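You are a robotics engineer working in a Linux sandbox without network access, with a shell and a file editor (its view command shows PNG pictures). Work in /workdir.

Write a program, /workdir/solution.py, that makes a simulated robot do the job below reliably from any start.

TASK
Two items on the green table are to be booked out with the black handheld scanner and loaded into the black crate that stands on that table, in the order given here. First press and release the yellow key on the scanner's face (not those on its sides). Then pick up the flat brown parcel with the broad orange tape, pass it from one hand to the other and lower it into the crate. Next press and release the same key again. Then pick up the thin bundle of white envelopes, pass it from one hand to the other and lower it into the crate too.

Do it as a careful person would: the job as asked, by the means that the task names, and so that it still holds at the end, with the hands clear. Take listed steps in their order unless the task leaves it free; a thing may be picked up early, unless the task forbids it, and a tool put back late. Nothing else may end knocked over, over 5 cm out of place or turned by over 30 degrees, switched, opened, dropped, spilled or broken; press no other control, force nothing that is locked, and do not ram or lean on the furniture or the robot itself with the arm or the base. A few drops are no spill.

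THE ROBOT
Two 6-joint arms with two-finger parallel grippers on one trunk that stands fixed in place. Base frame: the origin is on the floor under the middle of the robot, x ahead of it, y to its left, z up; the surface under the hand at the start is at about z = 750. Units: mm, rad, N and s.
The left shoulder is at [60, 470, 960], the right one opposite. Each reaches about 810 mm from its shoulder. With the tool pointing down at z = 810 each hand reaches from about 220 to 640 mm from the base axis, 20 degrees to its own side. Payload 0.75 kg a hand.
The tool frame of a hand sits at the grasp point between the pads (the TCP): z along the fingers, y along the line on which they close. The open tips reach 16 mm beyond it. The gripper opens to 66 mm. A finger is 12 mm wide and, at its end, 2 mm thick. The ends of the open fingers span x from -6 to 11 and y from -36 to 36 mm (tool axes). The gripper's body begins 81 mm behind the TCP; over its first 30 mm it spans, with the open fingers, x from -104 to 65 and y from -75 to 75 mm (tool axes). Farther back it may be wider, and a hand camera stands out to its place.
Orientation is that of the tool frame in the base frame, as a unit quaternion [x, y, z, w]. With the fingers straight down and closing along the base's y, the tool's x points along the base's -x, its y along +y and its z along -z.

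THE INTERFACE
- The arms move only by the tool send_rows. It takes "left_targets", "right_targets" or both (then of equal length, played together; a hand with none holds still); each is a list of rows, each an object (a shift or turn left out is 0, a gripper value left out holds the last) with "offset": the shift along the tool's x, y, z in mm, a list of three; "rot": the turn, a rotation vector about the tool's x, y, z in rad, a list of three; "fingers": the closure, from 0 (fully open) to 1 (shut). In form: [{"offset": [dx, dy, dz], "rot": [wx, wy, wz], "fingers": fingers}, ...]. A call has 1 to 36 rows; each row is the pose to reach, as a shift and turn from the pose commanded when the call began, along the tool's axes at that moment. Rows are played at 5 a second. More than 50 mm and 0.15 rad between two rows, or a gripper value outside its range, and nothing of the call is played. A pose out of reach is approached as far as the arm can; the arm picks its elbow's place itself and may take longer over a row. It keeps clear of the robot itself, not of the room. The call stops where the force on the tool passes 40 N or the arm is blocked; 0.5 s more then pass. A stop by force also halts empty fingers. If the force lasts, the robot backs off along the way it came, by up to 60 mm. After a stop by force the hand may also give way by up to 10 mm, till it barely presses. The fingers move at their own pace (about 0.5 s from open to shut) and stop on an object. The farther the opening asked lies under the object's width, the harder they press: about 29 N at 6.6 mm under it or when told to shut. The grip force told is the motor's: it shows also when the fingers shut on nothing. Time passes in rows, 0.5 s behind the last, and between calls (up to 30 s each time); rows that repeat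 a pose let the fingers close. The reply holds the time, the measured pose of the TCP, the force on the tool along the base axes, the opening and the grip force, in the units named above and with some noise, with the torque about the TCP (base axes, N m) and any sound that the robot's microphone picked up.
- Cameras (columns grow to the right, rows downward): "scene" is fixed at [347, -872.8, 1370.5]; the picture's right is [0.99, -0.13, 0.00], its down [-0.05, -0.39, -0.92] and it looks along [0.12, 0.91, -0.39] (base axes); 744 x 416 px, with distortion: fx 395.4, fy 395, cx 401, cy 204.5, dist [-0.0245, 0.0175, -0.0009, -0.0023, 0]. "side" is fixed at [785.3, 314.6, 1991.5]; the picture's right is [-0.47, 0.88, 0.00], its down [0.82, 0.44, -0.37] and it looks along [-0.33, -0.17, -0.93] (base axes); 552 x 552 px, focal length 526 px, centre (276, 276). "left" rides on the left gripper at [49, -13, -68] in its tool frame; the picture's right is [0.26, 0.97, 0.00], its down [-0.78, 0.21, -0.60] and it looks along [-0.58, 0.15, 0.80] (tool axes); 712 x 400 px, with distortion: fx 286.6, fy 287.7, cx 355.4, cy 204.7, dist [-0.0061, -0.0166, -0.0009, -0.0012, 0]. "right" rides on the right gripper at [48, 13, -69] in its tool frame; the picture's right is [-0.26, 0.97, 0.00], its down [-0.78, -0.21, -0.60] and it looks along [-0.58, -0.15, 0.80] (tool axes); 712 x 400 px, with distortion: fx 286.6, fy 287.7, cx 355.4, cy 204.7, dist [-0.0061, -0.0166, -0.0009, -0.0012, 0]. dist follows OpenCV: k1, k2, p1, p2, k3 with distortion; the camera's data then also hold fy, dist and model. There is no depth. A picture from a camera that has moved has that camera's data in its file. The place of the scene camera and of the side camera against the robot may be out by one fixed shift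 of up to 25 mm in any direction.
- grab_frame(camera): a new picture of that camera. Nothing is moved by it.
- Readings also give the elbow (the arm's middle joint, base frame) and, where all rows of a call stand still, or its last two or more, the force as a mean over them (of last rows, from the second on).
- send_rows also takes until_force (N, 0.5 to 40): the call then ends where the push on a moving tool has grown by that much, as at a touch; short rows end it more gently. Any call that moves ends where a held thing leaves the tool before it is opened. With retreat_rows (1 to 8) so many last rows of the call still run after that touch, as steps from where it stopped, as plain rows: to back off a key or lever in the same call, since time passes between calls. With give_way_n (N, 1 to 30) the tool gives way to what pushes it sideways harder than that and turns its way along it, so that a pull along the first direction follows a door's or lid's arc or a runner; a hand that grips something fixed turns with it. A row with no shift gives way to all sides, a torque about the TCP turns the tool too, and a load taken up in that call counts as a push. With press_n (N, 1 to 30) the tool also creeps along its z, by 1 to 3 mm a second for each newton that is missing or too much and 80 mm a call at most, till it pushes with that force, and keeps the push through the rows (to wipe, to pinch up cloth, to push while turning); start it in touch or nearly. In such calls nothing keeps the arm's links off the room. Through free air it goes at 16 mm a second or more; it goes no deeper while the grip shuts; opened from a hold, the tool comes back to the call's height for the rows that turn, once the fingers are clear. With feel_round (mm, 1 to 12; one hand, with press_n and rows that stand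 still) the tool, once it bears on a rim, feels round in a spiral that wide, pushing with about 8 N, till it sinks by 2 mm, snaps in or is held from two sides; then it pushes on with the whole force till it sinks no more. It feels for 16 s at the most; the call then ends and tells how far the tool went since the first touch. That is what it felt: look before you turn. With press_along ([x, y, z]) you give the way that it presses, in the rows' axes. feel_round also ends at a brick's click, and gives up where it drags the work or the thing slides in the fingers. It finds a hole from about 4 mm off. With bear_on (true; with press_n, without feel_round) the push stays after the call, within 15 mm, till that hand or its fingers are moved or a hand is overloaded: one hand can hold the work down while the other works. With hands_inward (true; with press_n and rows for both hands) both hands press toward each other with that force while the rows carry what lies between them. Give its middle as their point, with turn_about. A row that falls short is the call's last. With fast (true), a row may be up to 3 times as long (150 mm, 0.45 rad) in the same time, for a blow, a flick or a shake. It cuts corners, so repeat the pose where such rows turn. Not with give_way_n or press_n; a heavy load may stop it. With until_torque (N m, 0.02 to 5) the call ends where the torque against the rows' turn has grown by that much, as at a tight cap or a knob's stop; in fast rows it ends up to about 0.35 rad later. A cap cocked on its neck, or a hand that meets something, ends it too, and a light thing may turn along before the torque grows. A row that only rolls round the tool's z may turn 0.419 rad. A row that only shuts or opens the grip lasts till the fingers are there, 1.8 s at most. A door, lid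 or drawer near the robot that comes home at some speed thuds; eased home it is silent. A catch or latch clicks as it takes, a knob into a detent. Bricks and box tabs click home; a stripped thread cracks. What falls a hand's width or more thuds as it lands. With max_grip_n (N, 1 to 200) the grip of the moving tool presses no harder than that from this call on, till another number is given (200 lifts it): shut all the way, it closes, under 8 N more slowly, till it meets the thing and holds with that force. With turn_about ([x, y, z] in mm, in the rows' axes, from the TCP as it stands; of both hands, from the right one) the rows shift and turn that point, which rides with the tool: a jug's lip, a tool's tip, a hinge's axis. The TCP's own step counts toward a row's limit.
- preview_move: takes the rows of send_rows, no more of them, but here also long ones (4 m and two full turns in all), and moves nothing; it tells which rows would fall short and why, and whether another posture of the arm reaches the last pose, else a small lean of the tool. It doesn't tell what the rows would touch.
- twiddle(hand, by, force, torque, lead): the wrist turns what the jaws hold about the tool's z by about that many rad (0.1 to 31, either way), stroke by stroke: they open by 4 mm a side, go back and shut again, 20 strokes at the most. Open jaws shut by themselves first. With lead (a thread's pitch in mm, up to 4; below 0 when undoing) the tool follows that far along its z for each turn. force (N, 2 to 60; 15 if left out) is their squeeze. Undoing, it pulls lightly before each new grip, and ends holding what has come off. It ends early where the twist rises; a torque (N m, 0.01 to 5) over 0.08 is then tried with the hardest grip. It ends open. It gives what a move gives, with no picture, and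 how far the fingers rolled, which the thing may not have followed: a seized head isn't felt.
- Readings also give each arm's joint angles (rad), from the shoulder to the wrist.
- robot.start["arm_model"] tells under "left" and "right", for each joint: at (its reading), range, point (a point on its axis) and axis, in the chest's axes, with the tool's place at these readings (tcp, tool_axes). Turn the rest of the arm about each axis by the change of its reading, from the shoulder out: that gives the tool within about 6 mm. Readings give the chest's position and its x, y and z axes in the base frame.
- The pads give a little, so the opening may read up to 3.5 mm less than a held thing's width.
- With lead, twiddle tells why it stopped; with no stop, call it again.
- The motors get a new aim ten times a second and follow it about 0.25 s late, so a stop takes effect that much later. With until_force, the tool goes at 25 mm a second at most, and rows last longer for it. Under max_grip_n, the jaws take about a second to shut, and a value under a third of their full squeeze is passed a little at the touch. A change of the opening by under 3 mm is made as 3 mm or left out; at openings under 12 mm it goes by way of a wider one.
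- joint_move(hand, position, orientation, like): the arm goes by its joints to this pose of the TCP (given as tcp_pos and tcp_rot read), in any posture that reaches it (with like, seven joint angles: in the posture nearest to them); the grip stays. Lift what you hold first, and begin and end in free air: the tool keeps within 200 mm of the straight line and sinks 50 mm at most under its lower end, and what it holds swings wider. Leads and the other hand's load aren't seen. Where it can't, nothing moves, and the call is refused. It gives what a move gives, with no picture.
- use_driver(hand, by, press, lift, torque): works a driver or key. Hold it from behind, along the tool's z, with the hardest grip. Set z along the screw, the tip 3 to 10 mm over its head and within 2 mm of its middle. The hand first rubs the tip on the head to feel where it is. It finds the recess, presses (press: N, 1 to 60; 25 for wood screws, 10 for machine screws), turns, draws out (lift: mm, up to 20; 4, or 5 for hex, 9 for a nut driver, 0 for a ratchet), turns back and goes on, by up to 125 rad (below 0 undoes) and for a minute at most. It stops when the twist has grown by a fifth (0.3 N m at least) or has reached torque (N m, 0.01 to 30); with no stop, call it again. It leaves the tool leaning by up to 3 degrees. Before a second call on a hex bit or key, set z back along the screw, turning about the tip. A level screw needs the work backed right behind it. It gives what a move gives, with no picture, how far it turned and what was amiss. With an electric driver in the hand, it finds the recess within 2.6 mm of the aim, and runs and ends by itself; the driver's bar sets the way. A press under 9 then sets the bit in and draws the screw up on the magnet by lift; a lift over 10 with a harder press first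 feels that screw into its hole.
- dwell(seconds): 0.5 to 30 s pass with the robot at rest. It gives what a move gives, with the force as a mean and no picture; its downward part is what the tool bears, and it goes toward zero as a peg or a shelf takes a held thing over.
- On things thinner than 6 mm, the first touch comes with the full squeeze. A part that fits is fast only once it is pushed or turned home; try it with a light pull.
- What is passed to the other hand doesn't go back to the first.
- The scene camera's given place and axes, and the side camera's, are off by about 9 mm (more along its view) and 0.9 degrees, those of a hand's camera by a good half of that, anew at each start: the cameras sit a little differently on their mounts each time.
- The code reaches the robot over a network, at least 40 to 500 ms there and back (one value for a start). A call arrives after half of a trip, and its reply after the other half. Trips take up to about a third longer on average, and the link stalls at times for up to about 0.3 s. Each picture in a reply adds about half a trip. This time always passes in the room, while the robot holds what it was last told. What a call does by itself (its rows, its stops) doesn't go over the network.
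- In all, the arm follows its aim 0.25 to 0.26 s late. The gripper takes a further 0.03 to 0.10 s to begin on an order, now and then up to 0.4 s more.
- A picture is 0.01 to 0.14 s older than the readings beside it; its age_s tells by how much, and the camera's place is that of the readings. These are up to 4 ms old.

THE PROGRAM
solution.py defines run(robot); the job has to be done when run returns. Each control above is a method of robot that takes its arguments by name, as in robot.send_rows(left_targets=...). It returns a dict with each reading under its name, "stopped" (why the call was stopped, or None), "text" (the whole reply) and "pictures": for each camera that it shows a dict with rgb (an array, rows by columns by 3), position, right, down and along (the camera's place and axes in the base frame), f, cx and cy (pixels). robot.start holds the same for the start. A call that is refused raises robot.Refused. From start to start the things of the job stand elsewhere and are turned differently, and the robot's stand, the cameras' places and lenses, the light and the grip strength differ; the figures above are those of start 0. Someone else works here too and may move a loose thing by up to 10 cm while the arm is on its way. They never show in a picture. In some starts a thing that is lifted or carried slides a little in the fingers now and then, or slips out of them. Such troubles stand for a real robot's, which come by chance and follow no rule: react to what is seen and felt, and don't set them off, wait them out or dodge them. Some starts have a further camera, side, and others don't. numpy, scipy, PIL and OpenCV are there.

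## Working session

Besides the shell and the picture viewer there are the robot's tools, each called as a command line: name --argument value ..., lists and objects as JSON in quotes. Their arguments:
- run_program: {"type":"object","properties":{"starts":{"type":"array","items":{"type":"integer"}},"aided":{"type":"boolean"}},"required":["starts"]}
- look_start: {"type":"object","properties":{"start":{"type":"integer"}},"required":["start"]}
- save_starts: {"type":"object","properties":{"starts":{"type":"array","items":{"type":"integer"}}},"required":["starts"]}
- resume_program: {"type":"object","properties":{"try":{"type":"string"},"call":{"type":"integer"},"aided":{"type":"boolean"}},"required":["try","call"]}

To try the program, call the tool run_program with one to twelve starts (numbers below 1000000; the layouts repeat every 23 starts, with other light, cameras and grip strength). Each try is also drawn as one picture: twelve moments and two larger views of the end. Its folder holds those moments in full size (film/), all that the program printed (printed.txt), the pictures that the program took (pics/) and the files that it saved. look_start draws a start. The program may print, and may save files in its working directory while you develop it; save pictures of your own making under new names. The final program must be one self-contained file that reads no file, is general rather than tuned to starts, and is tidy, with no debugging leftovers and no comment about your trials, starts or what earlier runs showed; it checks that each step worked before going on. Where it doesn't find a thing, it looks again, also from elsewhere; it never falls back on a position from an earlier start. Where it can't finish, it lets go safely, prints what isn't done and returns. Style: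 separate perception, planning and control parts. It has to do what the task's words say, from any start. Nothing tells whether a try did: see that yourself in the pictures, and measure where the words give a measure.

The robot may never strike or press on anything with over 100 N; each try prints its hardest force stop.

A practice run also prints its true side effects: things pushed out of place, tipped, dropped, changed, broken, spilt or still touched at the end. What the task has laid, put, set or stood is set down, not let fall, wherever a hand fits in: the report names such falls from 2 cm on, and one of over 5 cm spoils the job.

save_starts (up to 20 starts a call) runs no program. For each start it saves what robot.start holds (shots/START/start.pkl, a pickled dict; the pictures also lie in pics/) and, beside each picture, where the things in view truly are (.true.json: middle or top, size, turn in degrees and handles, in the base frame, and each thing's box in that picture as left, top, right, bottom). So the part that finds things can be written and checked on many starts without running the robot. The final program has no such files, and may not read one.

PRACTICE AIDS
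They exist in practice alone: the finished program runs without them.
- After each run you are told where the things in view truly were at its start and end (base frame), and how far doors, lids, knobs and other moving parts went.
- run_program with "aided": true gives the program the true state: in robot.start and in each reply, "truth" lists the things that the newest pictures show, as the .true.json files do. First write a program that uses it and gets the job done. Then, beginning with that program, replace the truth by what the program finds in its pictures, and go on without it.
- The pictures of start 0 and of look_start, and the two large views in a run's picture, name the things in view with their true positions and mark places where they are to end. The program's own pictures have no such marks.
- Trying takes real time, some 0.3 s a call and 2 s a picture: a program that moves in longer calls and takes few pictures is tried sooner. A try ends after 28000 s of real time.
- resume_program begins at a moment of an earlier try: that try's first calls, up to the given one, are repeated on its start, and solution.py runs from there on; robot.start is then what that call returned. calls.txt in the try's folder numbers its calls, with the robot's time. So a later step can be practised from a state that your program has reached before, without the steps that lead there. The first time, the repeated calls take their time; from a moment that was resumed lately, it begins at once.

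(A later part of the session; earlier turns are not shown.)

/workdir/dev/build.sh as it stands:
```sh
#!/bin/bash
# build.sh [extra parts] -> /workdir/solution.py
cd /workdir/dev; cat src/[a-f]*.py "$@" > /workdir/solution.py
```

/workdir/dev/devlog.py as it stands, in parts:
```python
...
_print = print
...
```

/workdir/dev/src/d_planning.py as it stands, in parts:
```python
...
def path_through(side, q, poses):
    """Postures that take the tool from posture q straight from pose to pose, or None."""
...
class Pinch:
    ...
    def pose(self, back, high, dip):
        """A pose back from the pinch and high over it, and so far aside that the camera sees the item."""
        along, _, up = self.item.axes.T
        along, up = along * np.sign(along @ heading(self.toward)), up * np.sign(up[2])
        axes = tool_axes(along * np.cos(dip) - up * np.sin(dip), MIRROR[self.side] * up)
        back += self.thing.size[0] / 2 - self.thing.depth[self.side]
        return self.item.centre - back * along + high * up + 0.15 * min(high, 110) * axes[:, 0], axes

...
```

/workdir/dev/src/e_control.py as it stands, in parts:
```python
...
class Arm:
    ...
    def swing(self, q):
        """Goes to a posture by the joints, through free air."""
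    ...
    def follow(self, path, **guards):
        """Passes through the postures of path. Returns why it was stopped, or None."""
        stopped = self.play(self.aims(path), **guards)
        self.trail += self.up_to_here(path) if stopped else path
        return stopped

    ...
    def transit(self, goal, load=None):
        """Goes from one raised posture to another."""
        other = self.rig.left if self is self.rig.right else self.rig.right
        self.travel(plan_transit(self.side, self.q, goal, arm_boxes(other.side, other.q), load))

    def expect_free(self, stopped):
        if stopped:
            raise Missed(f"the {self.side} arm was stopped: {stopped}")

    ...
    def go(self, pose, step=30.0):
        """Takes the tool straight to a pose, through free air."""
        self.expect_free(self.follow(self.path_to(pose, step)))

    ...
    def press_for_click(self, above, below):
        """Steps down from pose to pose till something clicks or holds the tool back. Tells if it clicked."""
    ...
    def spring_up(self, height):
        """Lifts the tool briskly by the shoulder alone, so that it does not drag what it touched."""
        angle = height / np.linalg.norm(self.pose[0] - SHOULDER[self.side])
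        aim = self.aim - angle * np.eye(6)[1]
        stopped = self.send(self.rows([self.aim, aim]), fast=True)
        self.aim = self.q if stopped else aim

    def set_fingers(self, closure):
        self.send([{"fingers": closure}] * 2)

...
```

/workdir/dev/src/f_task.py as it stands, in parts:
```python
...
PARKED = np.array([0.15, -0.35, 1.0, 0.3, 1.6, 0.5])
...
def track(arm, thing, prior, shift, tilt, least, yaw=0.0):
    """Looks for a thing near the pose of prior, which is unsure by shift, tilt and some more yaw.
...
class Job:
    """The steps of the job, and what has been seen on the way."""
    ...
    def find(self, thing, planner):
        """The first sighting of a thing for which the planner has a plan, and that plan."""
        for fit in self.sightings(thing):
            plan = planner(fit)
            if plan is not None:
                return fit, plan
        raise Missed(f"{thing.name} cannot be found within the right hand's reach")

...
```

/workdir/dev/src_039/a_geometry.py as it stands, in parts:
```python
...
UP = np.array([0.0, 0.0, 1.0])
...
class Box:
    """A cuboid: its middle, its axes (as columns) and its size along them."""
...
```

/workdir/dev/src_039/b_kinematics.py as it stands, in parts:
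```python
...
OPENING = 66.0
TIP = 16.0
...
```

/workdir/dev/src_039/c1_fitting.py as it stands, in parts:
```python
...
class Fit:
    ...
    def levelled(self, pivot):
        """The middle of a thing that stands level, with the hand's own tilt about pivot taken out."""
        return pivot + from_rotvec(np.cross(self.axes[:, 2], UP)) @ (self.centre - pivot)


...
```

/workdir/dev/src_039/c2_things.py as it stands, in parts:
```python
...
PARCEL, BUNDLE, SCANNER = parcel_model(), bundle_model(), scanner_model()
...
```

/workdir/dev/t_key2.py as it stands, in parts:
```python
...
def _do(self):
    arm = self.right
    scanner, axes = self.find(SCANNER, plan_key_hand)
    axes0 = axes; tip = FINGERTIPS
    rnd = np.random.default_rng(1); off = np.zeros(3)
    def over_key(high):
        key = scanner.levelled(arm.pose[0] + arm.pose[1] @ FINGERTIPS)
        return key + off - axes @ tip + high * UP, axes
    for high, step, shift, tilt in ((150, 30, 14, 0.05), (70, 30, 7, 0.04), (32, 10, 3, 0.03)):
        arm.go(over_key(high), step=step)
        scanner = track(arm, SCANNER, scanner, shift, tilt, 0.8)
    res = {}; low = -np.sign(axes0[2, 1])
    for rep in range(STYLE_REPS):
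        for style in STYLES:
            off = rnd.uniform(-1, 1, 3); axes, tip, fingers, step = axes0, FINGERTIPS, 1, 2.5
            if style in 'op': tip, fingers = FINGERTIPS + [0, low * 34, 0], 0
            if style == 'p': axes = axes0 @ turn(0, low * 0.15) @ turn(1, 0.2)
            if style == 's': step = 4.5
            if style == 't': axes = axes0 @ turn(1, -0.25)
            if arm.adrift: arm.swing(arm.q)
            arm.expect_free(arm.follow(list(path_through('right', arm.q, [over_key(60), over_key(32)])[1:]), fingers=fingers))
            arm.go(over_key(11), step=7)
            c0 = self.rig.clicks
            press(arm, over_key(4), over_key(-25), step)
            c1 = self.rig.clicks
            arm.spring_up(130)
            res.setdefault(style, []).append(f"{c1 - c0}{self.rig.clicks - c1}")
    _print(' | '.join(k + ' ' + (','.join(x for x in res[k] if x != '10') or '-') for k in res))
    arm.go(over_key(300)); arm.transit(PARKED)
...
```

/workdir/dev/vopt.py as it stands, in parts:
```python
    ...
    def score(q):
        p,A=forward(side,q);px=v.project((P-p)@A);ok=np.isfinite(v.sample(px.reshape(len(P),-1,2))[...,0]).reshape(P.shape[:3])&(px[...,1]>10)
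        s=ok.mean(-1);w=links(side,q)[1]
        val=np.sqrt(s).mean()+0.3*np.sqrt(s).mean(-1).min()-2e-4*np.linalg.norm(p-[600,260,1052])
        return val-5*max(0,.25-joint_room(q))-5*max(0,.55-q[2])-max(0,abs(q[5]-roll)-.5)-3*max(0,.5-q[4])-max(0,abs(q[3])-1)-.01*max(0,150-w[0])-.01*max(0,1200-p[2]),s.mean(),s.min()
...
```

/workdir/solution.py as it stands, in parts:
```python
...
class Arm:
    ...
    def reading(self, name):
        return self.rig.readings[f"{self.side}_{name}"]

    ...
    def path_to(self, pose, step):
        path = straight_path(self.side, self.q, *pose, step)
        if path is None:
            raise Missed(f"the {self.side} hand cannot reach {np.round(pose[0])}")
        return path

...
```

```bash
cd /workdir/dev; cat src/c1_fitting.py src/c2_things.py
```

```text
# ======================================================================================
# Perception: pictures, and fitting edge models to them
# ======================================================================================

# A channel is a weighting of red, green and blue.
RED, _, BLUE = np.eye(3, dtype=np.float32)
WARM, ROSY, GREY = np.array([[1, 0, -1], [1, -1.5, 0.5], [1 / 3] * 3], np.float32)
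FULL_STEP = 0.35


@dataclass
class View:
    """A picture and its camera. light is the smoothed picture, NaN where fingers hide the room."""
    rgb: np.ndarray
    light: np.ndarray
    position: np.ndarray
    axes: np.ndarray
    matrix: np.ndarray
    distortion: np.ndarray

    @classmethod
    def of(cls, picture):
        matrix = [[picture["f"], 0, picture["cx"]], [0, picture.get("fy", picture["f"]), picture["cy"]], [0, 0, 1]]
        light = cv2.GaussianBlur(picture["rgb"].astype(np.float32), (0, 0), 0.9) + 10
        return cls(picture["rgb"], light, np.array(picture["position"], float),
                   np.column_stack([picture["right"], picture["down"], picture["along"]]),
                   np.array(matrix, float), np.array(picture.get("dist", np.zeros(5)), float))

    def project(self, points):
        """Pixels of points; NaN for those behind the camera or far to its side."""
        local = (points - self.position) @ self.axes
        depth = local[..., 2]
        depth = np.where(1.7 * depth > np.hypot(local[..., 0], local[..., 1]), depth, np.nan)
        x, y = local[..., 0] / depth, local[..., 1] / depth
        k1, k2, p1, p2, k3 = self.distortion
        r = x * x + y * y
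        gain = 1 + r * (k1 + r * (k2 + r * k3))
        flat = np.stack([x * gain + 2 * p1 * x * y + p2 * (r + 2 * x * x),
                         y * gain + 2 * p2 * x * y + p1 * (r + 2 * y * y)], -1)
        return flat * self.matrix.diagonal()[:2] + self.matrix[:2, 2]

    def ray(self, pixel):
        flat = cv2.undistortPoints(np.array([[pixel]], float), self.matrix, self.distortion)
        return self.axes @ np.append(flat, 1.0)

    def point_at(self, ray, height):
        return self.position + ray * (height - self.position[2]) / ray[2]

    def sample(self, pixels):
        """Colours at pixels (n, m, 2); NaN where the room is not seen."""
        pixels = np.nan_to_num(pixels, nan=-9.0).astype(np.float32)
        return cv2.remap(self.light, pixels, None, cv2.INTER_LINEAR, borderValue=(np.nan,) * 3)


@dataclass
class Outline:
    """Points on a thing's edges, in its own axes, across which a channel steps up by rising.

    Each stands for the stretch along. It shows while its front face is turned to the camera and
    its back face is not."""
    points: np.ndarray
    along: np.ndarray
    rising: np.ndarray
    front: np.ndarray
    back: np.ndarray
    channel: np.ndarray

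    def __add__(self, other):
        return Outline(*(np.concatenate([a, b]) for a, b in zip(vars(self).values(), vars(other).values())))

    def part(self, keep):
        return Outline(*(values[keep] for values in vars(self).values()))


def edge(a, b, rising, front, channel, spacing, back=(0, 0, 0)):
    a, b = np.array(a, float), np.array(b, float)
    count = max(2, round(np.linalg.norm(b - a) / spacing))
    points = a + (np.arange(count)[:, None] + 0.5) / count * (b - a)
    vectors = (np.tile(np.array(v, float), (count, 1)) for v in ((b - a) / count, rising, front, back, channel))
    return Outline(points, *vectors)


def joined(outlines):
    first, *others = outlines
    return sum(others, first)


def patch(centre, half_x, half_y, channel, spacing, sign=1):
    """The border of an upward rectangle in which the channel is higher (sign 1) or lower."""
    x, y = np.array([half_x, 0, 0.0]), np.array([0, half_y, 0.0])
    return joined(edge(centre + out - along, centre + out + along, -sign * unit(out), UP, channel, spacing)
                  for out, along in ((x, y), (-x, y), (y, x), (-y, x)))


def silhouette(size, channel, spacing, sign=1):
    """The border, from whatever side, of a box in which the channel is higher (sign 1) or lower."""
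    faces = np.vstack([np.eye(3), -np.eye(3)])
    half = np.asarray(size, float) / 2
    return joined(edge((front + back - np.cross(front, back)) * half, (front + back + np.cross(front, back)) * half,
                       -sign * back, front, channel, spacing, back)
                  for front in faces for back in faces if front @ back == 0)


def moved_poses(centre, axes, changes):
    """Poses (n) that are shifted and turned by changes (n, 6) along and about the base axes."""
    return centre + changes[:, :3], from_rotvec(changes[:, 3:]) @ axes


def trace(view, outline, centres, axes):
    """For n poses: the outline's pixels (NaN where it is turned away), the directions in the
    picture in which the channel rises, and the length in pixels that each point stands for."""
    turned = np.swapaxes(axes, -1, -2)
    points = centres[:, None] + outline.points @ turned
    sight = (view.position - points) @ axes
    shows = ((sight * outline.front).sum(-1) > 0) & ((sight * outline.back).sum(-1) <= 0)
    pixels = np.where(shows[..., None], view.project(points), np.nan)
    along = view.project(points + outline.along @ turned) - pixels
    length = np.linalg.norm(along, axis=-1)
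    side = np.sign((sight * np.cross(outline.along, outline.rising)).sum(-1))
    return pixels, along[..., ::-1] * [1, -1] * (side / length)[..., None], np.minimum(length, 12)


def match(view, outline, centres, axes, reach):
    """For n poses: how well the picture steps across the outline, within reach pixels of it."""
    pixels, normal, length = trace(view, outline, centres, axes)
    high, low = view.sample(pixels + reach * normal), view.sample(pixels - reach * normal)
    step = (2 * (high - low) / (high + low) * outline.channel).sum(-1)
    seen = np.nansum(length * np.isfinite(step), -1)
    return np.nansum(length * np.clip(step / FULL_STEP, -0.5, 1), -1) / (seen + 40)


def nearest_steps(view, outline, centre, axes, reach):
    """The outline's pixels and normals at one pose, how far along each normal a step lies, how
    full that is, and how much of the outline is in sight there."""
    (pixels,), (normal,), (length,) = trace(view, outline, centre[None], axes[None])
    offsets = np.arange(-reach - 4, reach + 5.0)
    profile = view.sample(pixels + offsets[:, None, None] * normal)
    slope = 2 * (profile[4:-2] - profile[2:-4]) / (profile[6:] + profile[:-6])
    slope = np.nan_to_num((slope * outline.channel).sum(-1))
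    before, here, after = slope[:-2], slope[1:-1], slope[2:]
    peaks = np.where((here >= before) & (here > after), here, 0)
    offsets = offsets[4:-4, None]
    best = (np.minimum(peaks, FULL_STEP) * (1 - 0.5 * np.abs(offsets) / reach)).argmax(0), np.arange(len(pixels))
    bend = np.minimum(before[best] - 2 * here[best] + after[best], -1e-6)
    distance = offsets[best[0], 0] + np.clip((before[best] - after[best]) / (2 * bend), -0.5, 0.5)
    fullness = np.clip(peaks[best] / (0.4 * FULL_STEP) - 0.25, 0, 1)
    in_sight = np.isfinite(profile[reach + 1:reach + 8]).all((0, 2))
    return pixels, normal, distance, fullness, np.where(in_sight, length, 0)


@dataclass
class Fit:
    """A fitted pose. seen is the share of the outline that is in sight, and support the share
    of that which lies on steps."""
    centre: np.ndarray
    axes: np.ndarray
    support: float
    seen: float

    def merit(self):
        return self.support ** 3 * self.seen

    def levelled(self, pivot):
        """The middle of a thing that stands level, with the hand's own tilt about pivot taken out."""
        return pivot + from_rotvec(np.cross(self.axes[:, 2], UP)) @ (self.centre - pivot)


def snap(view, outline, centre, axes, prior, spread):
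    """Draws a pose onto the nearest steps by robust Gauss-Newton, held to prior by spread."""
    nudges = np.diag([0.3, 0.3, 0.3, 0.003, 0.003, 0.003])
    for reach in (8, 8, 6, 5, 4, 3, 3, 3):
        pixels, normal, distance, fullness, length = nearest_steps(view, outline, centre, axes, reach)
        nudged = trace(view, outline, *moved_poses(centre, axes, nudges))[0]
        slopes = np.nan_to_num(((nudged - pixels) * normal).sum(-1).T / nudges.diagonal())
        off_prior = np.concatenate([centre - prior.centre, to_rotvec(axes @ prior.axes.T)])
        change = np.zeros(6)
        for _ in range(4):
            weight = 0.03 * fullness * length / (1 + ((distance - slopes @ change) / (0.35 * reach)) ** 2)
            change = np.linalg.solve(slopes.T @ (weight[:, None] * slopes) + np.diag(spread ** -2.0),
                                     slopes.T @ (weight * distance) - off_prior / spread ** 2)
        (centre,), (axes,) = moved_poses(centre, axes, change[None])
    pixels, _, distance, fullness, length = nearest_steps(view, outline, centre, axes, 3)
    return Fit(centre, axes, (fullness * (np.abs(distance) < 2)) @ length / (length.sum() + 1),
               np.count_nonzero(length) / (np.isfinite(pixels[:, 0]).sum() + 1))


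def fit_near(view, outline, prior, spread, tries=2):
    """Fits the outline near the pose of prior, which is unsure by spread (3 shifts, 3 turns):
    a cross-entropy search, ever sharper, and then snapping."""
    spread = np.asarray(spread, float)
    sparse = outline.part(slice(None, None, 2))
    fits = []
    for _ in range(tries):
        mean, covariance = np.zeros(6), np.eye(6)
        for count, reach in ((600, 12), (250, 10), (250, 8), (200, 6), (200, 4)):
            draws = RANDOM.multivariate_normal(mean, covariance, count)
            score = match(view, sparse, *moved_poses(prior.centre, prior.axes, draws * spread), reach)
            elite = draws[np.argsort(0.004 * (draws ** 2).sum(1) - score)[:20]]
            mean, covariance = elite[:8].mean(0), 0.2 * covariance + np.cov(elite.T)
        (centre,), (axes,) = moved_poses(prior.centre, prior.axes, elite[:1] * spread)
        fits.append(snap(view, outline, centre, axes, prior, spread))
    return max(fits, key=Fit.merit)


# ======================================================================================
# Perception: the hand's cameras and the things of the job
# ======================================================================================

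def finger_rim(side, width, sign):
    """Four points, in tool axes, round the tip of one finger as its hand's camera sees it."""
    lower = -4.2 if sign == MIRROR[side] else -8.3
    rim = np.array([[16.0, 10, -14], [8.7, 0, TIP], [-1.5, 0, TIP], [lower, 0, -14]])
    return (rim + [0, width / 2, 0]) * [1, sign, 1]


class HandCamera:
    """A hand's camera. Where the open fingertips show tells how it sits on its mount."""

    def __init__(self, side):
        self.side = side
        self.shift = np.zeros(3)
        self.backdrops = []
        self.fingers = joined(edge(a, b, UP, (1, 0, -1), GREY, 2.0)
                              for rim in (finger_rim(side, OPENING, sign) for sign in (1, -1))
                              for a, b in zip(rim, rim[1:]))

    def calibrate(self, view, tcp, axes):
        """Fits the fingers in the mean of the pictures so far, where the room is blurred out."""
        self.backdrops.append(view.light.copy())
        mean = replace(view, light=np.mean(self.backdrops, 0),
                       position=(view.position - tcp) @ axes, axes=axes.T @ view.axes)
        fit = fit_near(mean, self.fingers, Box(np.zeros(3), np.eye(3), None), [4.5] * 3 + [0.001] * 3, tries=3)
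        if fit.support > 0.55:
            self.shift = -fit.centre

    def view(self, picture, tcp, axes, width):
        view = View.of(picture)
        if width > OPENING - 2 and len(self.backdrops) < 8:
            self.calibrate(view, tcp, axes)
        view.position = view.position + axes @ self.shift
        hidden = np.zeros(view.rgb.shape[:2], np.uint8)
        for sign in (1, -1):
            rim = view.project(tcp + finger_rim(self.side, width, sign) @ axes.T)
            rim[[0, 3]] = rim[[1, 2]] + 1500 * unit(rim[[0, 3]] - rim[[1, 2]])
            cv2.fillPoly(hidden, [np.round(rim).astype(np.int32)], 1)
        view.light[cv2.dilate(hidden, np.ones((9, 9), np.uint8)) > 0] = np.nan
        return view


@dataclass
class Thing:
    """A thing's looks: x runs along its length and z out of its upper face.

    Its mark is the spot where a channel stands out, with that spot's radius and how far along x
    and y its middle may seem to lie from there. depth is how far in from an end each hand holds it."""
    name: str
    size: np.ndarray
    outline: Outline
    mark: np.ndarray
    mark_channel: np.ndarray
    mark_radius: float
    mark_play: tuple
    depth: dict = None


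def parcel_model():
    size, tape = np.array([204.0, 108.0, 31.0]), 26.0
    x, _, z = size / 2
    edges = [silhouette(size, WARM, 7)]
    for end in (1, -1):
        for y in (tape, -tape):
            inward = (0, -np.sign(y), 0)
            edges.append(edge((end * tape, y, z), (end * x, y, z), inward, UP, WARM, 5))
            edges.append(edge((end * x, y, z), (end * x, y, -z), inward, (end, 0, 0), WARM, 4))
    return Thing("the parcel", size, joined(edges), z * UP, WARM, 45.0, (40, 10), {"right": 28.0, "left": 28.0})


def bundle_model():
    """On a side that faces the camera, the clearest edge is the dark gap under the upper envelopes."""
    size, stamp = np.array([222.0, 112.0, 14.0]), np.array([87.5, 32.5, 7.0])
    x, y, z = np.diag(size / 2)
    edges = [patch(stamp, 13, 12.5, WARM, 4)]
    for out, along in ((x, y), (-x, y), (y, x), (-y, x)):
        edges.append(edge(out - along + z, out + along + z, -unit(out), UP, BLUE, 7, unit(out)))
        edges.append(edge(out - along + 2 * UP, out + along + 2 * UP, UP - unit(out), unit(out), BLUE, 7))
    return Thing("the envelopes", size, joined(edges), stamp, ROSY, 13.0, (2, 2), {"right": 20.0, "left": 28.0})


def scanner_model():
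    """Its origin is the middle of the yellow key's top."""
    screen = np.array([60.7, 0.0, -0.4])
    outline = patch(screen, 50.9, 29.5, BLUE, 5) + patch(np.zeros(3), 5.6, 12.1, RED, 3)
    return Thing("the scanner", np.array([160.0, 80.0, 21.0]), outline, screen, -WARM, 35.0, (15, 5))


PARCEL, BUNDLE, SCANNER = parcel_model(), bundle_model(), scanner_model()
WORK_ZONE = level_box((520, -150, TABLE_Z + 85), 0.0, (720, 900, 190))


def mark_rays(view, thing, zone, count=5):
    """The rays to those spots in a zone that look most like the thing's mark."""
    colour = view.light @ thing.mark_channel / view.light.mean(-1)
    known = np.isfinite(colour).astype(np.float32)
    colour = np.nan_to_num(colour)

    def blurred(sigma):
        return cv2.GaussianBlur(colour, (0, 0), sigma) / (cv2.GaussianBlur(known, (0, 0), sigma) + 1e-3)

    sigma = 0.5 * thing.mark_radius * view.matrix[0, 0] / (view.position[2] - TABLE_Z)
    contrast = (blurred(sigma) - blurred(3 * sigma)) * known
    window = np.ones((2 * int(sigma) + 1,) * 2, np.uint8)
    rows, columns = np.nonzero((contrast == cv2.dilate(contrast, window)) & (contrast > 0.02))
    rays = (view.ray((columns[k], rows[k])) for k in np.argsort(-contrast[rows, columns]))
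    return [ray for ray in rays if ray[2] < 0 and zone.distance(view.point_at(ray, zone.centre[2])) < 0][:count]


def search(view, thing, zone, tilt=0.04):
    """The best fit of a thing that lies face up anywhere in a zone and level but for tilt, or None."""
    sparse = thing.outline.part(slice(None, None, 2))
    guesses = []
    for ray in mark_rays(view, thing, zone):
        count = 3000
        heights = zone.centre[2] + zone.size[2] * RANDOM.uniform(-0.5, 0.5, (count, 1))
        axes = turn(2, RANDOM.uniform(0, 2 * np.pi, count))
        marks = thing.mark + RANDOM.standard_normal((count, 3)) * [*thing.mark_play, 0]
        centres = view.point_at(ray, heights) - (axes @ marks[..., None])[..., 0]
        score = match(view, sparse, centres, axes, 6)
        guesses += [(score[k], Box(centres[k], axes[k], thing.size)) for k in np.argsort(-score)[:2]]
    fits = [fit_near(view, thing.outline, guess, [10, 10, 15, tilt, tilt, 0.08], tries=1)
            for _, guess in sorted(guesses, key=lambda guess: -guess[0])[:5]]
    return max(fits, key=Fit.merit, default=None)
```

```bash
cd /workdir/dev; python - <<'E'
import re
p='src/c2_things.py'; s=open(p).read()
s=s.replace("""        guesses += [(score[k], Box(centres[k], axes[k], thing.size)) for k in np.argsort(-score)[:2]]
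""","""        ranked = np.argsort(-score)
        turned_round = ranked[axes[ranked, :, 0] @ axes[ranked[0], :, 0] < 0]
        guesses += [(score[k], Box(centres[k], axes[k], thing.size)) for k in {*ranked[:2], turned_round[0]}]
""").replace("key=lambda guess: -guess[0])[:5]]","key=lambda guess: -guess[0])[:7]]")
open(p,'w').write(s)
E
cat > t_key4.py <<'E'

def _do(self):
    arm = self.right
    scanner, (axes, fingertip) = self.find(SCANNER, plan_key_hand)
    rnd = np.random.default_rng(1); off = np.zeros(3); low = np.sign(fingertip[1])
    def over_key(high, point):
        key = scanner.levelled(arm.pose[0] + arm.pose[1] @ point)
        return key + off + high * UP - axes @ point, axes
    for high, step, shift, tilt in ((150, 30, 14, 0.05), (80, 30, 7, 0.04), (40, 10, 3, 0.03)):
        arm.go(over_key(high, fingertip * [1, 0, 1]), step=step)
        scanner = track(arm, SCANNER, scanner, shift, tilt, 0.8)
    res = {}
    for rep in range(STYLE_REPS):
        for style, closure in STYLES.items():
            off = rnd.uniform(-1, 1, 3)
            tip = np.array([1.0, low * (OPENING / 2 * (1 - closure) + 1), TIP])
            if arm.adrift: arm.swing(arm.q)
            rows_path = list(path_through('right', arm.q, [over_key(60, tip), over_key(28, tip)])[1:])
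            arm.set_fingers(closure)
            arm.expect_free(arm.follow(rows_path))
            arm.go(over_key(11, tip), step=7)
            c0 = self.rig.clicks
            arm.press_for_click(over_key(4, tip), over_key(-25, tip))
            c1 = self.rig.clicks
            arm.spring_up(130)
            res.setdefault(style, []).append(f"{c1 - c0}{self.rig.clicks - c1}")
    _print(' | '.join(k + ' ' + (','.join(x for x in res[k] if x != '10') or '-') for k in res))
    arm.set_fingers(0); arm.go(over_key(300, tip)); arm.transit(PARKED)
Job.steps = lambda self: [('keys', _do, self)]
STYLES, STYLE_REPS = {'open': 0.0, 'half': 0.5}, 30
E
./build.sh devlog.py t_key4.py; cat mock2.py | head -30; timeout 300 python mock2.py 0 2>&1 | tail -3 | cut -c1-300
```

```text
"""Runs solution.py on the kinematic mock with perception replaced by the truth."""
from mock import *
import os,time,io,contextlib
os.chdir('/tmp')
for i in sys.argv[1:]:
    G={'__name__':'sol'};import types;mod=types.ModuleType('sol');sys.modules['sol']=mod;G=mod.__dict__
    exec(''.join(open(f).read() for f in sorted(glob.glob('/workdir/dev/src/[a-f]*.py'))),G)
    m=Mock(int(i));N={'the parcel':'orange-taped parcel','the envelopes':'bundle of envelopes','the scanner':'front scan key'}
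    def truth(n):
        t=m.th[n]
        if n=='front scan key': return G['Fit'](np.array(t['centre'])+[0,0,1.],G['turn'](2,np.pi/2),1,1)
        if m.held and m.held[1]==n:
            p,R=fk(m.held[0],m.q[m.held[0]]);return G['Fit'](np.array(t['centre']),R[:,[2,0,1]],1,1)
        return G['Fit'](np.array(t['centre']),G['turn'](2,np.radians(t['yaw'])),1,1)
    O={id(G[k].outline):N[G[k].name] for k in ('PARCEL','BUNDLE','SCANNER')};O[id(G['CRATE_OUTLINE'])]='upper black crate'
    G['search']=lambda v,th,z,**k: truth(N[th.name]) 
    G['fit_near']=lambda v,o,*a,**k: truth(O[id(o)])
    G['search_crate']=lambda *a: truth('upper black crate');G['black_and_vivid']=lambda v:v
    G['HandCamera'].view=lambda *a,**k: None
    pp=G['plan_pick']
    def plan_pick(*a):
        r=pp(*a);print(' dip',round(np.degrees(r[0].dip)),np.sign(r[1][4]),r[0].retreat,end='');return r
    G['plan_pick']=plan_pick
    t0=time.time();print('start',i,end='');G['run'](m);print(' t',round(m.t),'cpu',round(time.time()-t0))
start 0
  CLOSE right scanner -12 [ 495. -113.  912.]
  CLOSE right table 8 [ 495. -113.  912.] dip 0 1.0 -10.0 dip 10 -1.0 110.0 t 197 cpu 3
```

run_program --starts '[2995,2022,2023,2020,4017,4020]' --aided false

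```text
start 2995: the program ran to its end; ended at 685 s after 697 calls; force stops 0; side effects: none; picture: runs/041_start2995/film.png
truly, at the start (base frame, mm): front scan key middle [410.0, -189.0, 770.0], slid to -0.0 (shut 0.0, open 1.0); orange-taped parcel middle [330.0, -400.0, 890.0], turned -90.0 degrees; upper black crate middle [631.0, 147.0, 901.0], turned 0.0 degrees; bundle of envelopes middle [616.0, -170.0, 848.0], turned 0.0 degrees; big parcel middle [608.0, -438.0, 988.0], turned -66.0 degrees; small upright parcel middle [330.0, -400.0, 812.0], turned -90.0 degrees; square parcel middle [596.0, -424.0, 839.0], turned -60.0 degrees
truly, at the end (base frame, mm): front scan key middle [410.0, -189.0, 770.0], slid to -0.0 (shut 0.0, open 1.0); orange-taped parcel middle [330.0, -400.0, 890.0], turned -90.0 degrees; upper black crate middle [631.0, 147.0, 901.0], turned 0.0 degrees; bundle of envelopes middle [616.0, -170.0, 848.0], turned 0.0 degrees
truly, parts that move: front scan key slides from 0 (shut) to 1 (open) mm: -0 at the start, -0 to 1.2 on the way, -0 at the end; left scan key slides from 0 (shut) to 1 (open) mm: -0 at the start, -0 to -0 on the way, -0 at the end
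open - | half -

start 2022: the program ran to its end; ended at 603 s after 532 calls; force stops 0; side effects: none; picture: runs/041_start2022/film.png
truly, at the start (base frame, mm): front scan key middle [460.0, -139.0, 770.0], slid to -0.0 (shut 0.0, open 1.0); orange-taped parcel middle [380.0, -350.0, 890.0], turned -90.0 degrees; upper black crate middle [606.0, 356.0, 901.0], turned 173.0 degrees; bundle of envelopes middle [666.0, -120.0, 848.0], turned 0.0 degrees; small upright parcel middle [380.0, -350.0, 812.0], turned -90.0 degrees; big parcel middle [658.0, -388.0, 988.0], turned -66.0 degrees
truly, at the end (base frame, mm): front scan key middle [460.0, -139.0, 770.0], slid to -0.0 (shut 0.0, open 1.0); orange-taped parcel middle [380.0, -350.0, 890.0], turned -90.0 degrees; upper black crate middle [606.0, 356.0, 901.0], turned 173.0 degrees; bundle of envelopes middle [666.0, -120.0, 848.0], turned 0.0 degrees
truly, parts that move: front scan key slides from 0 (shut) to 1 (open) mm: -0 at the start, -0 to 1.2 on the way, -0 at the end; left scan key slides from 0 (shut) to 1 (open) mm: -0 at the start, -0 to -0 on the way, -0 at the end
open - | half 11,11

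start 2023: the program ran to its end; ended at 850 s after 680 calls; force stops 0; side effects: none; picture: runs/041_start2023/film.png
truly, at the start (base frame, mm): front scan key middle [460.0, -139.0, 770.0], slid to -0.0 (shut 0.0, open 1.0); orange-taped parcel middle [380.0, -350.0, 890.0], turned -90.0 degrees; upper black crate middle [622.0, 318.0, 901.0], turned 111.0 degrees; bundle of envelopes middle [666.0, -120.0, 848.0], turned 0.0 degrees; small upright parcel middle [380.0, -350.0, 812.0], turned -90.0 degrees; big parcel middle [658.0, -388.0, 988.0], turned -66.0 degrees
truly, at the end (base frame, mm): front scan key middle [460.0, -139.0, 770.0], slid to -0.0 (shut 0.0, open 1.0); orange-taped parcel middle [380.0, -350.0, 890.0], turned -90.0 degrees; upper black crate middle [622.0, 318.0, 901.0], turned 111.0 degrees; bundle of envelopes middle [666.0, -120.0, 848.0], turned 0.0 degrees
truly, parts that move: front scan key slides from 0 (shut) to 1 (open) mm: -0 at the start, -0 to 1.2 on the way, -0 at the end; left scan key slides from 0 (shut) to 1 (open) mm: -0 at the start, -0 to -0 on the way, -0 at the end
open - | half -

start 2020: the program ran to its end; ended at 667 s after 614 calls; force stops 0; side effects: none; picture: runs/041_start2020/film.png
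truly, at the start (base frame, mm): front scan key middle [460.0, -189.0, 770.0], slid to -0.0 (shut 0.0, open 1.0); orange-taped parcel middle [380.0, -400.0, 890.0], turned -90.0 degrees; upper black crate middle [608.0, 316.0, 901.0], turned -169.0 degrees; bundle of envelopes middle [666.0, -170.0, 848.0], turned 0.0 degrees; small upright parcel middle [380.0, -400.0, 812.0], turned -90.0 degrees; big parcel middle [658.0, -438.0, 988.0], turned -66.0 degrees
truly, at the end (base frame, mm): front scan key middle [460.0, -189.0, 770.0], slid to -0.0 (shut 0.0, open 1.0); orange-taped parcel middle [380.0, -400.0, 890.0], turned -90.0 degrees; upper black crate middle [608.0, 316.0, 901.0], turned -169.0 degrees; bundle of envelopes middle [666.0, -170.0, 848.0], turned 0.0 degrees
truly, parts that move: front scan key slides from 0 (shut) to 1 (open) mm: -0 at the start, -0 to 1.2 on the way, -0 at the end; left scan key slides from 0 (shut) to 1 (open) mm: -0 at the start, -0 to -0 on the way, -0 at the end
open 11,20,11,20 | half 11

start 4017: the program ran to its end; ended at 602 s after 603 calls; force stops 0; side effects: none; picture: runs/041_start4017/film.png
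truly, at the start (base frame, mm): front scan key middle [410.0, -89.0, 770.0], slid to -0.0 (shut 0.0, open 1.0); orange-taped parcel middle [330.0, -300.0, 890.0], turned -90.0 degrees; upper black crate middle [601.0, 360.0, 901.0], turned 158.0 degrees; bundle of envelopes middle [616.0, -70.0, 848.0], turned 0.0 degrees; big parcel middle [608.0, -338.0, 988.0], turned -66.0 degrees; small upright parcel middle [330.0, -300.0, 812.0], turned -90.0 degrees
truly, at the end (base frame, mm): front scan key middle [410.0, -89.0, 770.0], slid to -0.0 (shut 0.0, open 1.0); orange-taped parcel middle [330.0, -300.0, 890.0], turned -90.0 degrees; upper black crate middle [601.0, 360.0, 901.0], turned 158.0 degrees; bundle of envelopes middle [616.0, -70.0, 848.0], turned 0.0 degrees
truly, parts that move: front scan key slides from 0 (shut) to 1 (open) mm: -0 at the start, -0 to 1.2 on the way, -0 at the end; left scan key slides from 0 (shut) to 1 (open) mm: -0 at the start, -0 to -0 on the way, -0 at the end
open 11 | half 20

start 4020: the program ran to its end; ended at 630 s after 610 calls; force stops 0; side effects: none; picture: runs/041_start4020/film.png
truly, at the start (base frame, mm): front scan key middle [460.0, -139.0, 770.0], slid to -0.0 (shut 0.0, open 1.0); orange-taped parcel middle [380.0, -350.0, 890.0], turned -90.0 degrees; upper black crate middle [552.0, 323.0, 901.0], turned -103.0 degrees; bundle of envelopes middle [666.0, -120.0, 848.0], turned 0.0 degrees; small upright parcel middle [380.0, -350.0, 812.0], turned -90.0 degrees; big parcel middle [658.0, -388.0, 988.0], turned -66.0 degrees
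truly, at the end (base frame, mm): orange-taped parcel middle [380.0, -350.0, 890.0], turned -90.0 degrees; upper black crate middle [552.0, 323.0, 901.0], turned -103.0 degrees; bundle of envelopes middle [666.0, -120.0, 848.0], turned 0.0 degrees
truly, parts that move: front scan key slides from 0 (shut) to 1 (open) mm: -0 at the start, -0 to 1.2 on the way, -0 at the end; left scan key slides from 0 (shut) to 1 (open) mm: -0 at the start, -0 to -0 on the way, -0 at the end
open - | half 11,11
```

```bash
cd /workdir/dev; python - <<'E'
s=open('t_key4.py').read()
s=s.replace("for style, closure in STYLES.items():","for style in STYLES:\n            closure = 0.5")
s=s.replace("            arm.set_fingers(closure)\n","").replace("    res = {}\n","    res = {}; arm.set_fingers(0.5)\n")
s=s.replace("            arm.press_for_click(over_key(4, tip), over_key(-25, tip))\n","""            arm.follow(arm.path_to(over_key(-14, tip), STYLES[style]))
            fz.setdefault(style, []).append(arm.reading('wrist_force')[2])
""").replace("res = {};","res = {}; fz = {};")
s=s.replace("for k in res))","for k in res), {k: (min(v), max(v)) for k, v in fz.items()})")
s=s.replace("{'open': 0.0, 'half': 0.5}, 30","{'slow': 3.0, 'quick': 6.5}, 30")
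open('t_key5.py','w').write(s)
E
cat t_key5.py; ./build.sh devlog.py t_key5.py; python -c "import ast;ast.parse(open('/workdir/solution.py').read())"
```

```text
def _do(self):
    arm = self.right
    scanner, (axes, fingertip) = self.find(SCANNER, plan_key_hand)
    rnd = np.random.default_rng(1); off = np.zeros(3); low = np.sign(fingertip[1])
    def over_key(high, point):
        key = scanner.levelled(arm.pose[0] + arm.pose[1] @ point)
        return key + off + high * UP - axes @ point, axes
    for high, step, shift, tilt in ((150, 30, 14, 0.05), (80, 30, 7, 0.04), (40, 10, 3, 0.03)):
        arm.go(over_key(high, fingertip * [1, 0, 1]), step=step)
        scanner = track(arm, SCANNER, scanner, shift, tilt, 0.8)
    res = {}; fz = {}; arm.set_fingers(0.5)
    for rep in range(STYLE_REPS):
        for style in STYLES:
            closure = 0.5
            off = rnd.uniform(-1, 1, 3)
            tip = np.array([1.0, low * (OPENING / 2 * (1 - closure) + 1), TIP])
            if arm.adrift: arm.swing(arm.q)
            rows_path = list(path_through('right', arm.q, [over_key(60, tip), over_key(28, tip)])[1:])
            arm.expect_free(arm.follow(rows_path))
            arm.go(over_key(11, tip), step=7)
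            c0 = self.rig.clicks
            arm.follow(arm.path_to(over_key(-14, tip), STYLES[style]))
            fz.setdefault(style, []).append(arm.reading('wrist_force')[2])
            c1 = self.rig.clicks
            arm.spring_up(130)
            res.setdefault(style, []).append(f"{c1 - c0}{self.rig.clicks - c1}")
    _print(' | '.join(k + ' ' + (','.join(x for x in res[k] if x != '10') or '-') for k in res), {k: (min(v), max(v)) for k, v in fz.items()})
    arm.set_fingers(0); arm.go(over_key(300, tip)); arm.transit(PARKED)
Job.steps = lambda self: [('keys', _do, self)]
STYLES, STYLE_REPS = {'slow': 3.0, 'quick': 6.5}, 30
```

run_program --starts '[2995,2022,2023,2020,4017,4020]' --aided false

```text
start 2995: the program ran to its end; ended at 356 s after 253 calls; force stops 0; side effects: none; picture: runs/042_start2995/film.png
truly, at the start (base frame, mm): front scan key middle [410.0, -189.0, 770.0], slid to -0.0 (shut 0.0, open 1.0); orange-taped parcel middle [330.0, -400.0, 890.0], turned -90.0 degrees; upper black crate middle [631.0, 147.0, 901.0], turned 0.0 degrees; bundle of envelopes middle [616.0, -170.0, 848.0], turned 0.0 degrees; big parcel middle [608.0, -438.0, 988.0], turned -66.0 degrees; small upright parcel middle [330.0, -400.0, 812.0], turned -90.0 degrees; square parcel middle [596.0, -424.0, 839.0], turned -60.0 degrees
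truly, at the end (base frame, mm): front scan key middle [413.0, -188.0, 770.0], slid to -0.0 (shut 0.0, open 1.0); orange-taped parcel middle [330.0, -400.0, 890.0], turned -90.0 degrees; upper black crate middle [631.0, 147.0, 901.0], turned 0.0 degrees; bundle of envelopes middle [616.0, -170.0, 848.0], turned 0.0 degrees
truly, parts that move: front scan key slides from 0 (shut) to 1 (open) mm: -0 at the start, -0 to 1.2 on the way, -0 at the end; left scan key slides from 0 (shut) to 1 (open) mm: -0 at the start, -0 to -0 on the way, -0 at the end
slow - | quick - {'slow': (22.2, 30.0), 'quick': (23.0, 28.9)}

start 2022: the program ran to its end; ended at 376 s after 253 calls; force stops 0; side effects: none; picture: runs/042_start2022/film.png
truly, at the start (base frame, mm): front scan key middle [460.0, -139.0, 770.0], slid to -0.0 (shut 0.0, open 1.0); orange-taped parcel middle [380.0, -350.0, 890.0], turned -90.0 degrees; upper black crate middle [606.0, 356.0, 901.0], turned 173.0 degrees; bundle of envelopes middle [666.0, -120.0, 848.0], turned 0.0 degrees; small upright parcel middle [380.0, -350.0, 812.0], turned -90.0 degrees; big parcel middle [658.0, -388.0, 988.0], turned -66.0 degrees
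truly, at the end (base frame, mm): front scan key middle [463.0, -137.0, 770.0], slid to -0.0 (shut 0.0, open 1.0); orange-taped parcel middle [380.0, -350.0, 890.0], turned -90.0 degrees; upper black crate middle [606.0, 356.0, 901.0], turned 173.0 degrees; bundle of envelopes middle [666.0, -120.0, 848.0], turned 0.0 degrees
truly, parts that move: front scan key slides from 0 (shut) to 1 (open) mm: -0 at the start, -0 to 1.2 on the way, -0 at the end; left scan key slides from 0 (shut) to 1 (open) mm: -0 at the start, -0 to -0 on the way, -0 at the end
slow 11,20,20 | quick 20,20 {'slow': (16.5, 25.0), 'quick': (19.2, 24.7)}

start 2023: the program ran to its end; ended at 422 s after 253 calls; force stops 0; side effects: none; picture: runs/042_start2023/film.png
truly, at the start (base frame, mm): front scan key middle [460.0, -139.0, 770.0], slid to -0.0 (shut 0.0, open 1.0); orange-taped parcel middle [380.0, -350.0, 890.0], turned -90.0 degrees; upper black crate middle [622.0, 318.0, 901.0], turned 111.0 degrees; bundle of envelopes middle [666.0, -120.0, 848.0], turned 0.0 degrees; small upright parcel middle [380.0, -350.0, 812.0], turned -90.0 degrees; big parcel middle [658.0, -388.0, 988.0], turned -66.0 degrees
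truly, at the end (base frame, mm): front scan key middle [463.0, -138.0, 770.0], slid to -0.0 (shut 0.0, open 1.0); orange-taped parcel middle [380.0, -350.0, 890.0], turned -90.0 degrees; upper black crate middle [622.0, 318.0, 901.0], turned 111.0 degrees; bundle of envelopes middle [666.0, -120.0, 848.0], turned 0.0 degrees
truly, parts that move: front scan key slides from 0 (shut) to 1 (open) mm: -0 at the start, -0 to 1.2 on the way, -0 at the end; left scan key slides from 0 (shut) to 1 (open) mm: -0 at the start, -0 to -0 on the way, -0 at the end
slow - | quick 20,20 {'slow': (14.8, 23.4), 'quick': (15.9, 22.5)}

start 2020: the program ran to its end; ended at 374 s after 253 calls; force stops 0; side effects: none; picture: runs/042_start2020/film.png
truly, at the start (base frame, mm): front scan key middle [460.0, -189.0, 770.0], slid to -0.0 (shut 0.0, open 1.0); orange-taped parcel middle [380.0, -400.0, 890.0], turned -90.0 degrees; upper black crate middle [608.0, 316.0, 901.0], turned -169.0 degrees; bundle of envelopes middle [666.0, -170.0, 848.0], turned 0.0 degrees; small upright parcel middle [380.0, -400.0, 812.0], turned -90.0 degrees; big parcel middle [658.0, -438.0, 988.0], turned -66.0 degrees
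truly, at the end (base frame, mm): front scan key middle [464.0, -187.0, 770.0], slid to -0.0 (shut 0.0, open 1.0); orange-taped parcel middle [380.0, -400.0, 890.0], turned -90.0 degrees; upper black crate middle [608.0, 316.0, 901.0], turned -169.0 degrees; bundle of envelopes middle [666.0, -170.0, 848.0], turned 0.0 degrees
truly, parts that move: front scan key slides from 0 (shut) to 1 (open) mm: -0 at the start, -0 to 1.2 on the way, -0 at the end; left scan key slides from 0 (shut) to 1 (open) mm: -0 at the start, -0 to -0 on the way, -0 at the end
slow 11,20 | quick 11,20,20,20 {'slow': (19.4, 27.1), 'quick': (19.3, 27.5)}

start 4017: the program ran to its end; ended at 390 s after 278 calls; force stops 0; side effects: none; picture: runs/042_start4017/film.png
truly, at the start (base frame, mm): front scan key middle [410.0, -89.0, 770.0], slid to -0.0 (shut 0.0, open 1.0); orange-taped parcel middle [330.0, -300.0, 890.0], turned -90.0 degrees; upper black crate middle [601.0, 360.0, 901.0], turned 158.0 degrees; bundle of envelopes middle [616.0, -70.0, 848.0], turned 0.0 degrees; big parcel middle [608.0, -338.0, 988.0], turned -66.0 degrees; small upright parcel middle [330.0, -300.0, 812.0], turned -90.0 degrees
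truly, at the end (base frame, mm): front scan key middle [413.0, -87.0, 770.0], slid to -0.0 (shut 0.0, open 1.0); orange-taped parcel middle [330.0, -300.0, 890.0], turned -90.0 degrees; upper black crate middle [601.0, 360.0, 901.0], turned 158.0 degrees; bundle of envelopes middle [616.0, -70.0, 848.0], turned 0.0 degrees
truly, parts that move: front scan key slides from 0 (shut) to 1 (open) mm: -0 at the start, -0 to 1.2 on the way, -0 at the end; left scan key slides from 0 (shut) to 1 (open) mm: -0 at the start, -0 to -0 on the way, -0 at the end
slow 11,11,11,11,11 | quick 11,11,21 {'slow': (17.3, 25.0), 'quick': (16.8, 24.5)}
[251] Trying again, as the right hand cannot reach [ 419.  -83. 1092.].
[262] Trying again, as the right hand cannot reach [401. -84. 940.].
[270] Trying again, as the scanner cannot be found within the right hand's reach.
[278] Stopped, as the scanner cannot be found within the right hand's reach. Not done: keys.

start 4020: the program ran to its end; ended at 364 s after 253 calls; force stops 0; side effects: none; picture: runs/042_start4020/film.png
truly, at the start (base frame, mm): front scan key middle [460.0, -139.0, 770.0], slid to -0.0 (shut 0.0, open 1.0); orange-taped parcel middle [380.0, -350.0, 890.0], turned -90.0 degrees; upper black crate middle [552.0, 323.0, 901.0], turned -103.0 degrees; bundle of envelopes middle [666.0, -120.0, 848.0], turned 0.0 degrees; small upright parcel middle [380.0, -350.0, 812.0], turned -90.0 degrees; big parcel middle [658.0, -388.0, 988.0], turned -66.0 degrees
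truly, at the end (base frame, mm): orange-taped parcel middle [380.0, -350.0, 890.0], turned -90.0 degrees; upper black crate middle [552.0, 323.0, 901.0], turned -103.0 degrees; bundle of envelopes middle [666.0, -120.0, 848.0], turned 0.0 degrees
truly, parts that move: front scan key slides from 0 (shut) to 1 (open) mm: -0 at the start, -0 to 1.2 on the way, -0 at the end; left scan key slides from 0 (shut) to 1 (open) mm: -0 at the start, -0 to -0 on the way, -0 at the end
slow 20 | quick 30,20,20,20,20 {'slow': (17.3, 25.8), 'quick': (18.4, 25.0)}
```

```bash
cd /workdir/runs; awk '/^\[24[89]\]/{f=1} f' 042_start4017/log.txt | cut -c1-230
```

```text
[248] 340.4 _do send_ r p=[420.4, -82.0, 800.7] F=[-11.2, -16.8, 2.9] w=33.0 
[249] 341.8 _do send_ r p=[420.1, -82.5, 789.9] F=[-7.3, -4.2, 22.2] w=33.0 {'heard': 'click'}
[250] 342.6 _do send_ r p=[432.2, -70.6, 879.5] F=[11.6, 17.6, 0.1] w=33.0 
[251] 343.8 _do send_ r p=[432.1, -71.2, 879.9] F=[11.9, 18.0, -2.8] w=66.1 
PRINT Trying again, as the right hand cannot reach [ 419.  -83. 1092.].
[252] 351.7 sightings.s send_ r p=[140.0, -510.9, 1741.3] F=[-2.2, -2.3, -7.4] w=66.1 
[253] 359.9 sightings.s send_ r p=[308.6, -155.8, 1062.0] F=[2.2, 2.3, 5.6] w=66.1 
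[254] 361.9 sightings.s send_ r p=[223.0, -128.3, 1036.0] F=[10.9, 17.2, 6.1] w=66.1 
  [255] pic 8 sightings.s right
      FIT search front  sup 0.99 seen 0.58 [405.8 -86.3 775.3] yaw 90 up [ 0.1 -0.2]
[256] 370.6 sightings.s send_ r p=[88.0, -138.1, 1267.8] F=[0.3, 0.9, 8.3] w=66.1 
[257] 374.8 sightings.s send_ r p=[195.7, -297.7, 1077.8] F=[6.6, 10.7, 4.8] w=66.1 
  [258] pic 9 sightings.s right
      FIT search front  sup 0.70 seen 0.40 [ 393.7 -174.7  906.3] yaw 6 up [-0.3 -0.4]
[259] 380.7 sightings.s send_ r p=[-12.3, -317.7, 1375.8] F=[-1.6, 3.1, -12.0] w=66.1 
  [260] pic 10 sightings.s right
      FIT search front  None
[261] 381.8 sightings.s send_ r p=[-13.7, -319.7, 1377.5] F=[-1.2, 5.1, 2.3] w=66.1 
  [262] pic 11 sightings.s right
      FIT search front  None
PRINT Trying again, as the right hand cannot reach [401. -84. 940.].
[263] 382.9 sightings.s send_ r p=[-14.4, -320.4, 1377.0] F=[0.8, -0.7, -11.9] w=66.1 
  [264] pic 12 sightings.s right
      FIT search front  None
[265] 383.9 sightings.s send_ r p=[-16.0, -321.9, 1378.5] F=[0.2, 4.0, 9.1] w=66.1 
  [266] pic 13 sightings.s right
      FIT search front  sup 0.06 seen 0.30 [153.3 -84.  823.6] yaw -40 up [0. 0.]
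[267] 385.1 sightings.s send_ r p=[-18.3, -323.3, 1380.9] F=[-3.1, 2.5, -9.8] w=66.1 
  [268] pic 14 sightings.s right
      FIT search front  None
[269] 386.1 sightings.s send_ r p=[-18.4, -323.4, 1381.0] F=[-2.1, 2.2, -8.4] w=66.1 
  [270] pic 15 sightings.s right
      FIT search front  None
PRINT Trying again, as the scanner cannot be found within the right hand's reach.
[271] 387.1 sightings.s send_ r p=[-19.4, -324.0, 1382.3] F=[-2.1, 1.9, -9.3] w=66.1 
  [272] pic 16 sightings.s right
      FIT search front  None
[273] 388.2 sightings.s send_ r p=[-19.8, -324.4, 1382.5] F=[2.6, 1.9, 0.4] w=66.1 
  [274] pic 17 sightings.s right
      FIT search front  None
[275] 389.2 sightings.s send_ r p=[-21.3, -325.4, 1383.9] F=[-1.4, 2.6, -9.8] w=66.1 
  [276] pic 18 sightings.s right
      FIT search front  None
[277] 390.3 sightings.s send_ r p=[-22.0, -326.1, 1385.6] F=[0.9, 5.7, 9.5] w=66.1 
  [278] pic 19 sightings.s right
      FIT search front  None
PRINT Stopped, as the scanner cannot be found within the right hand's reach. Not done: keys.
```

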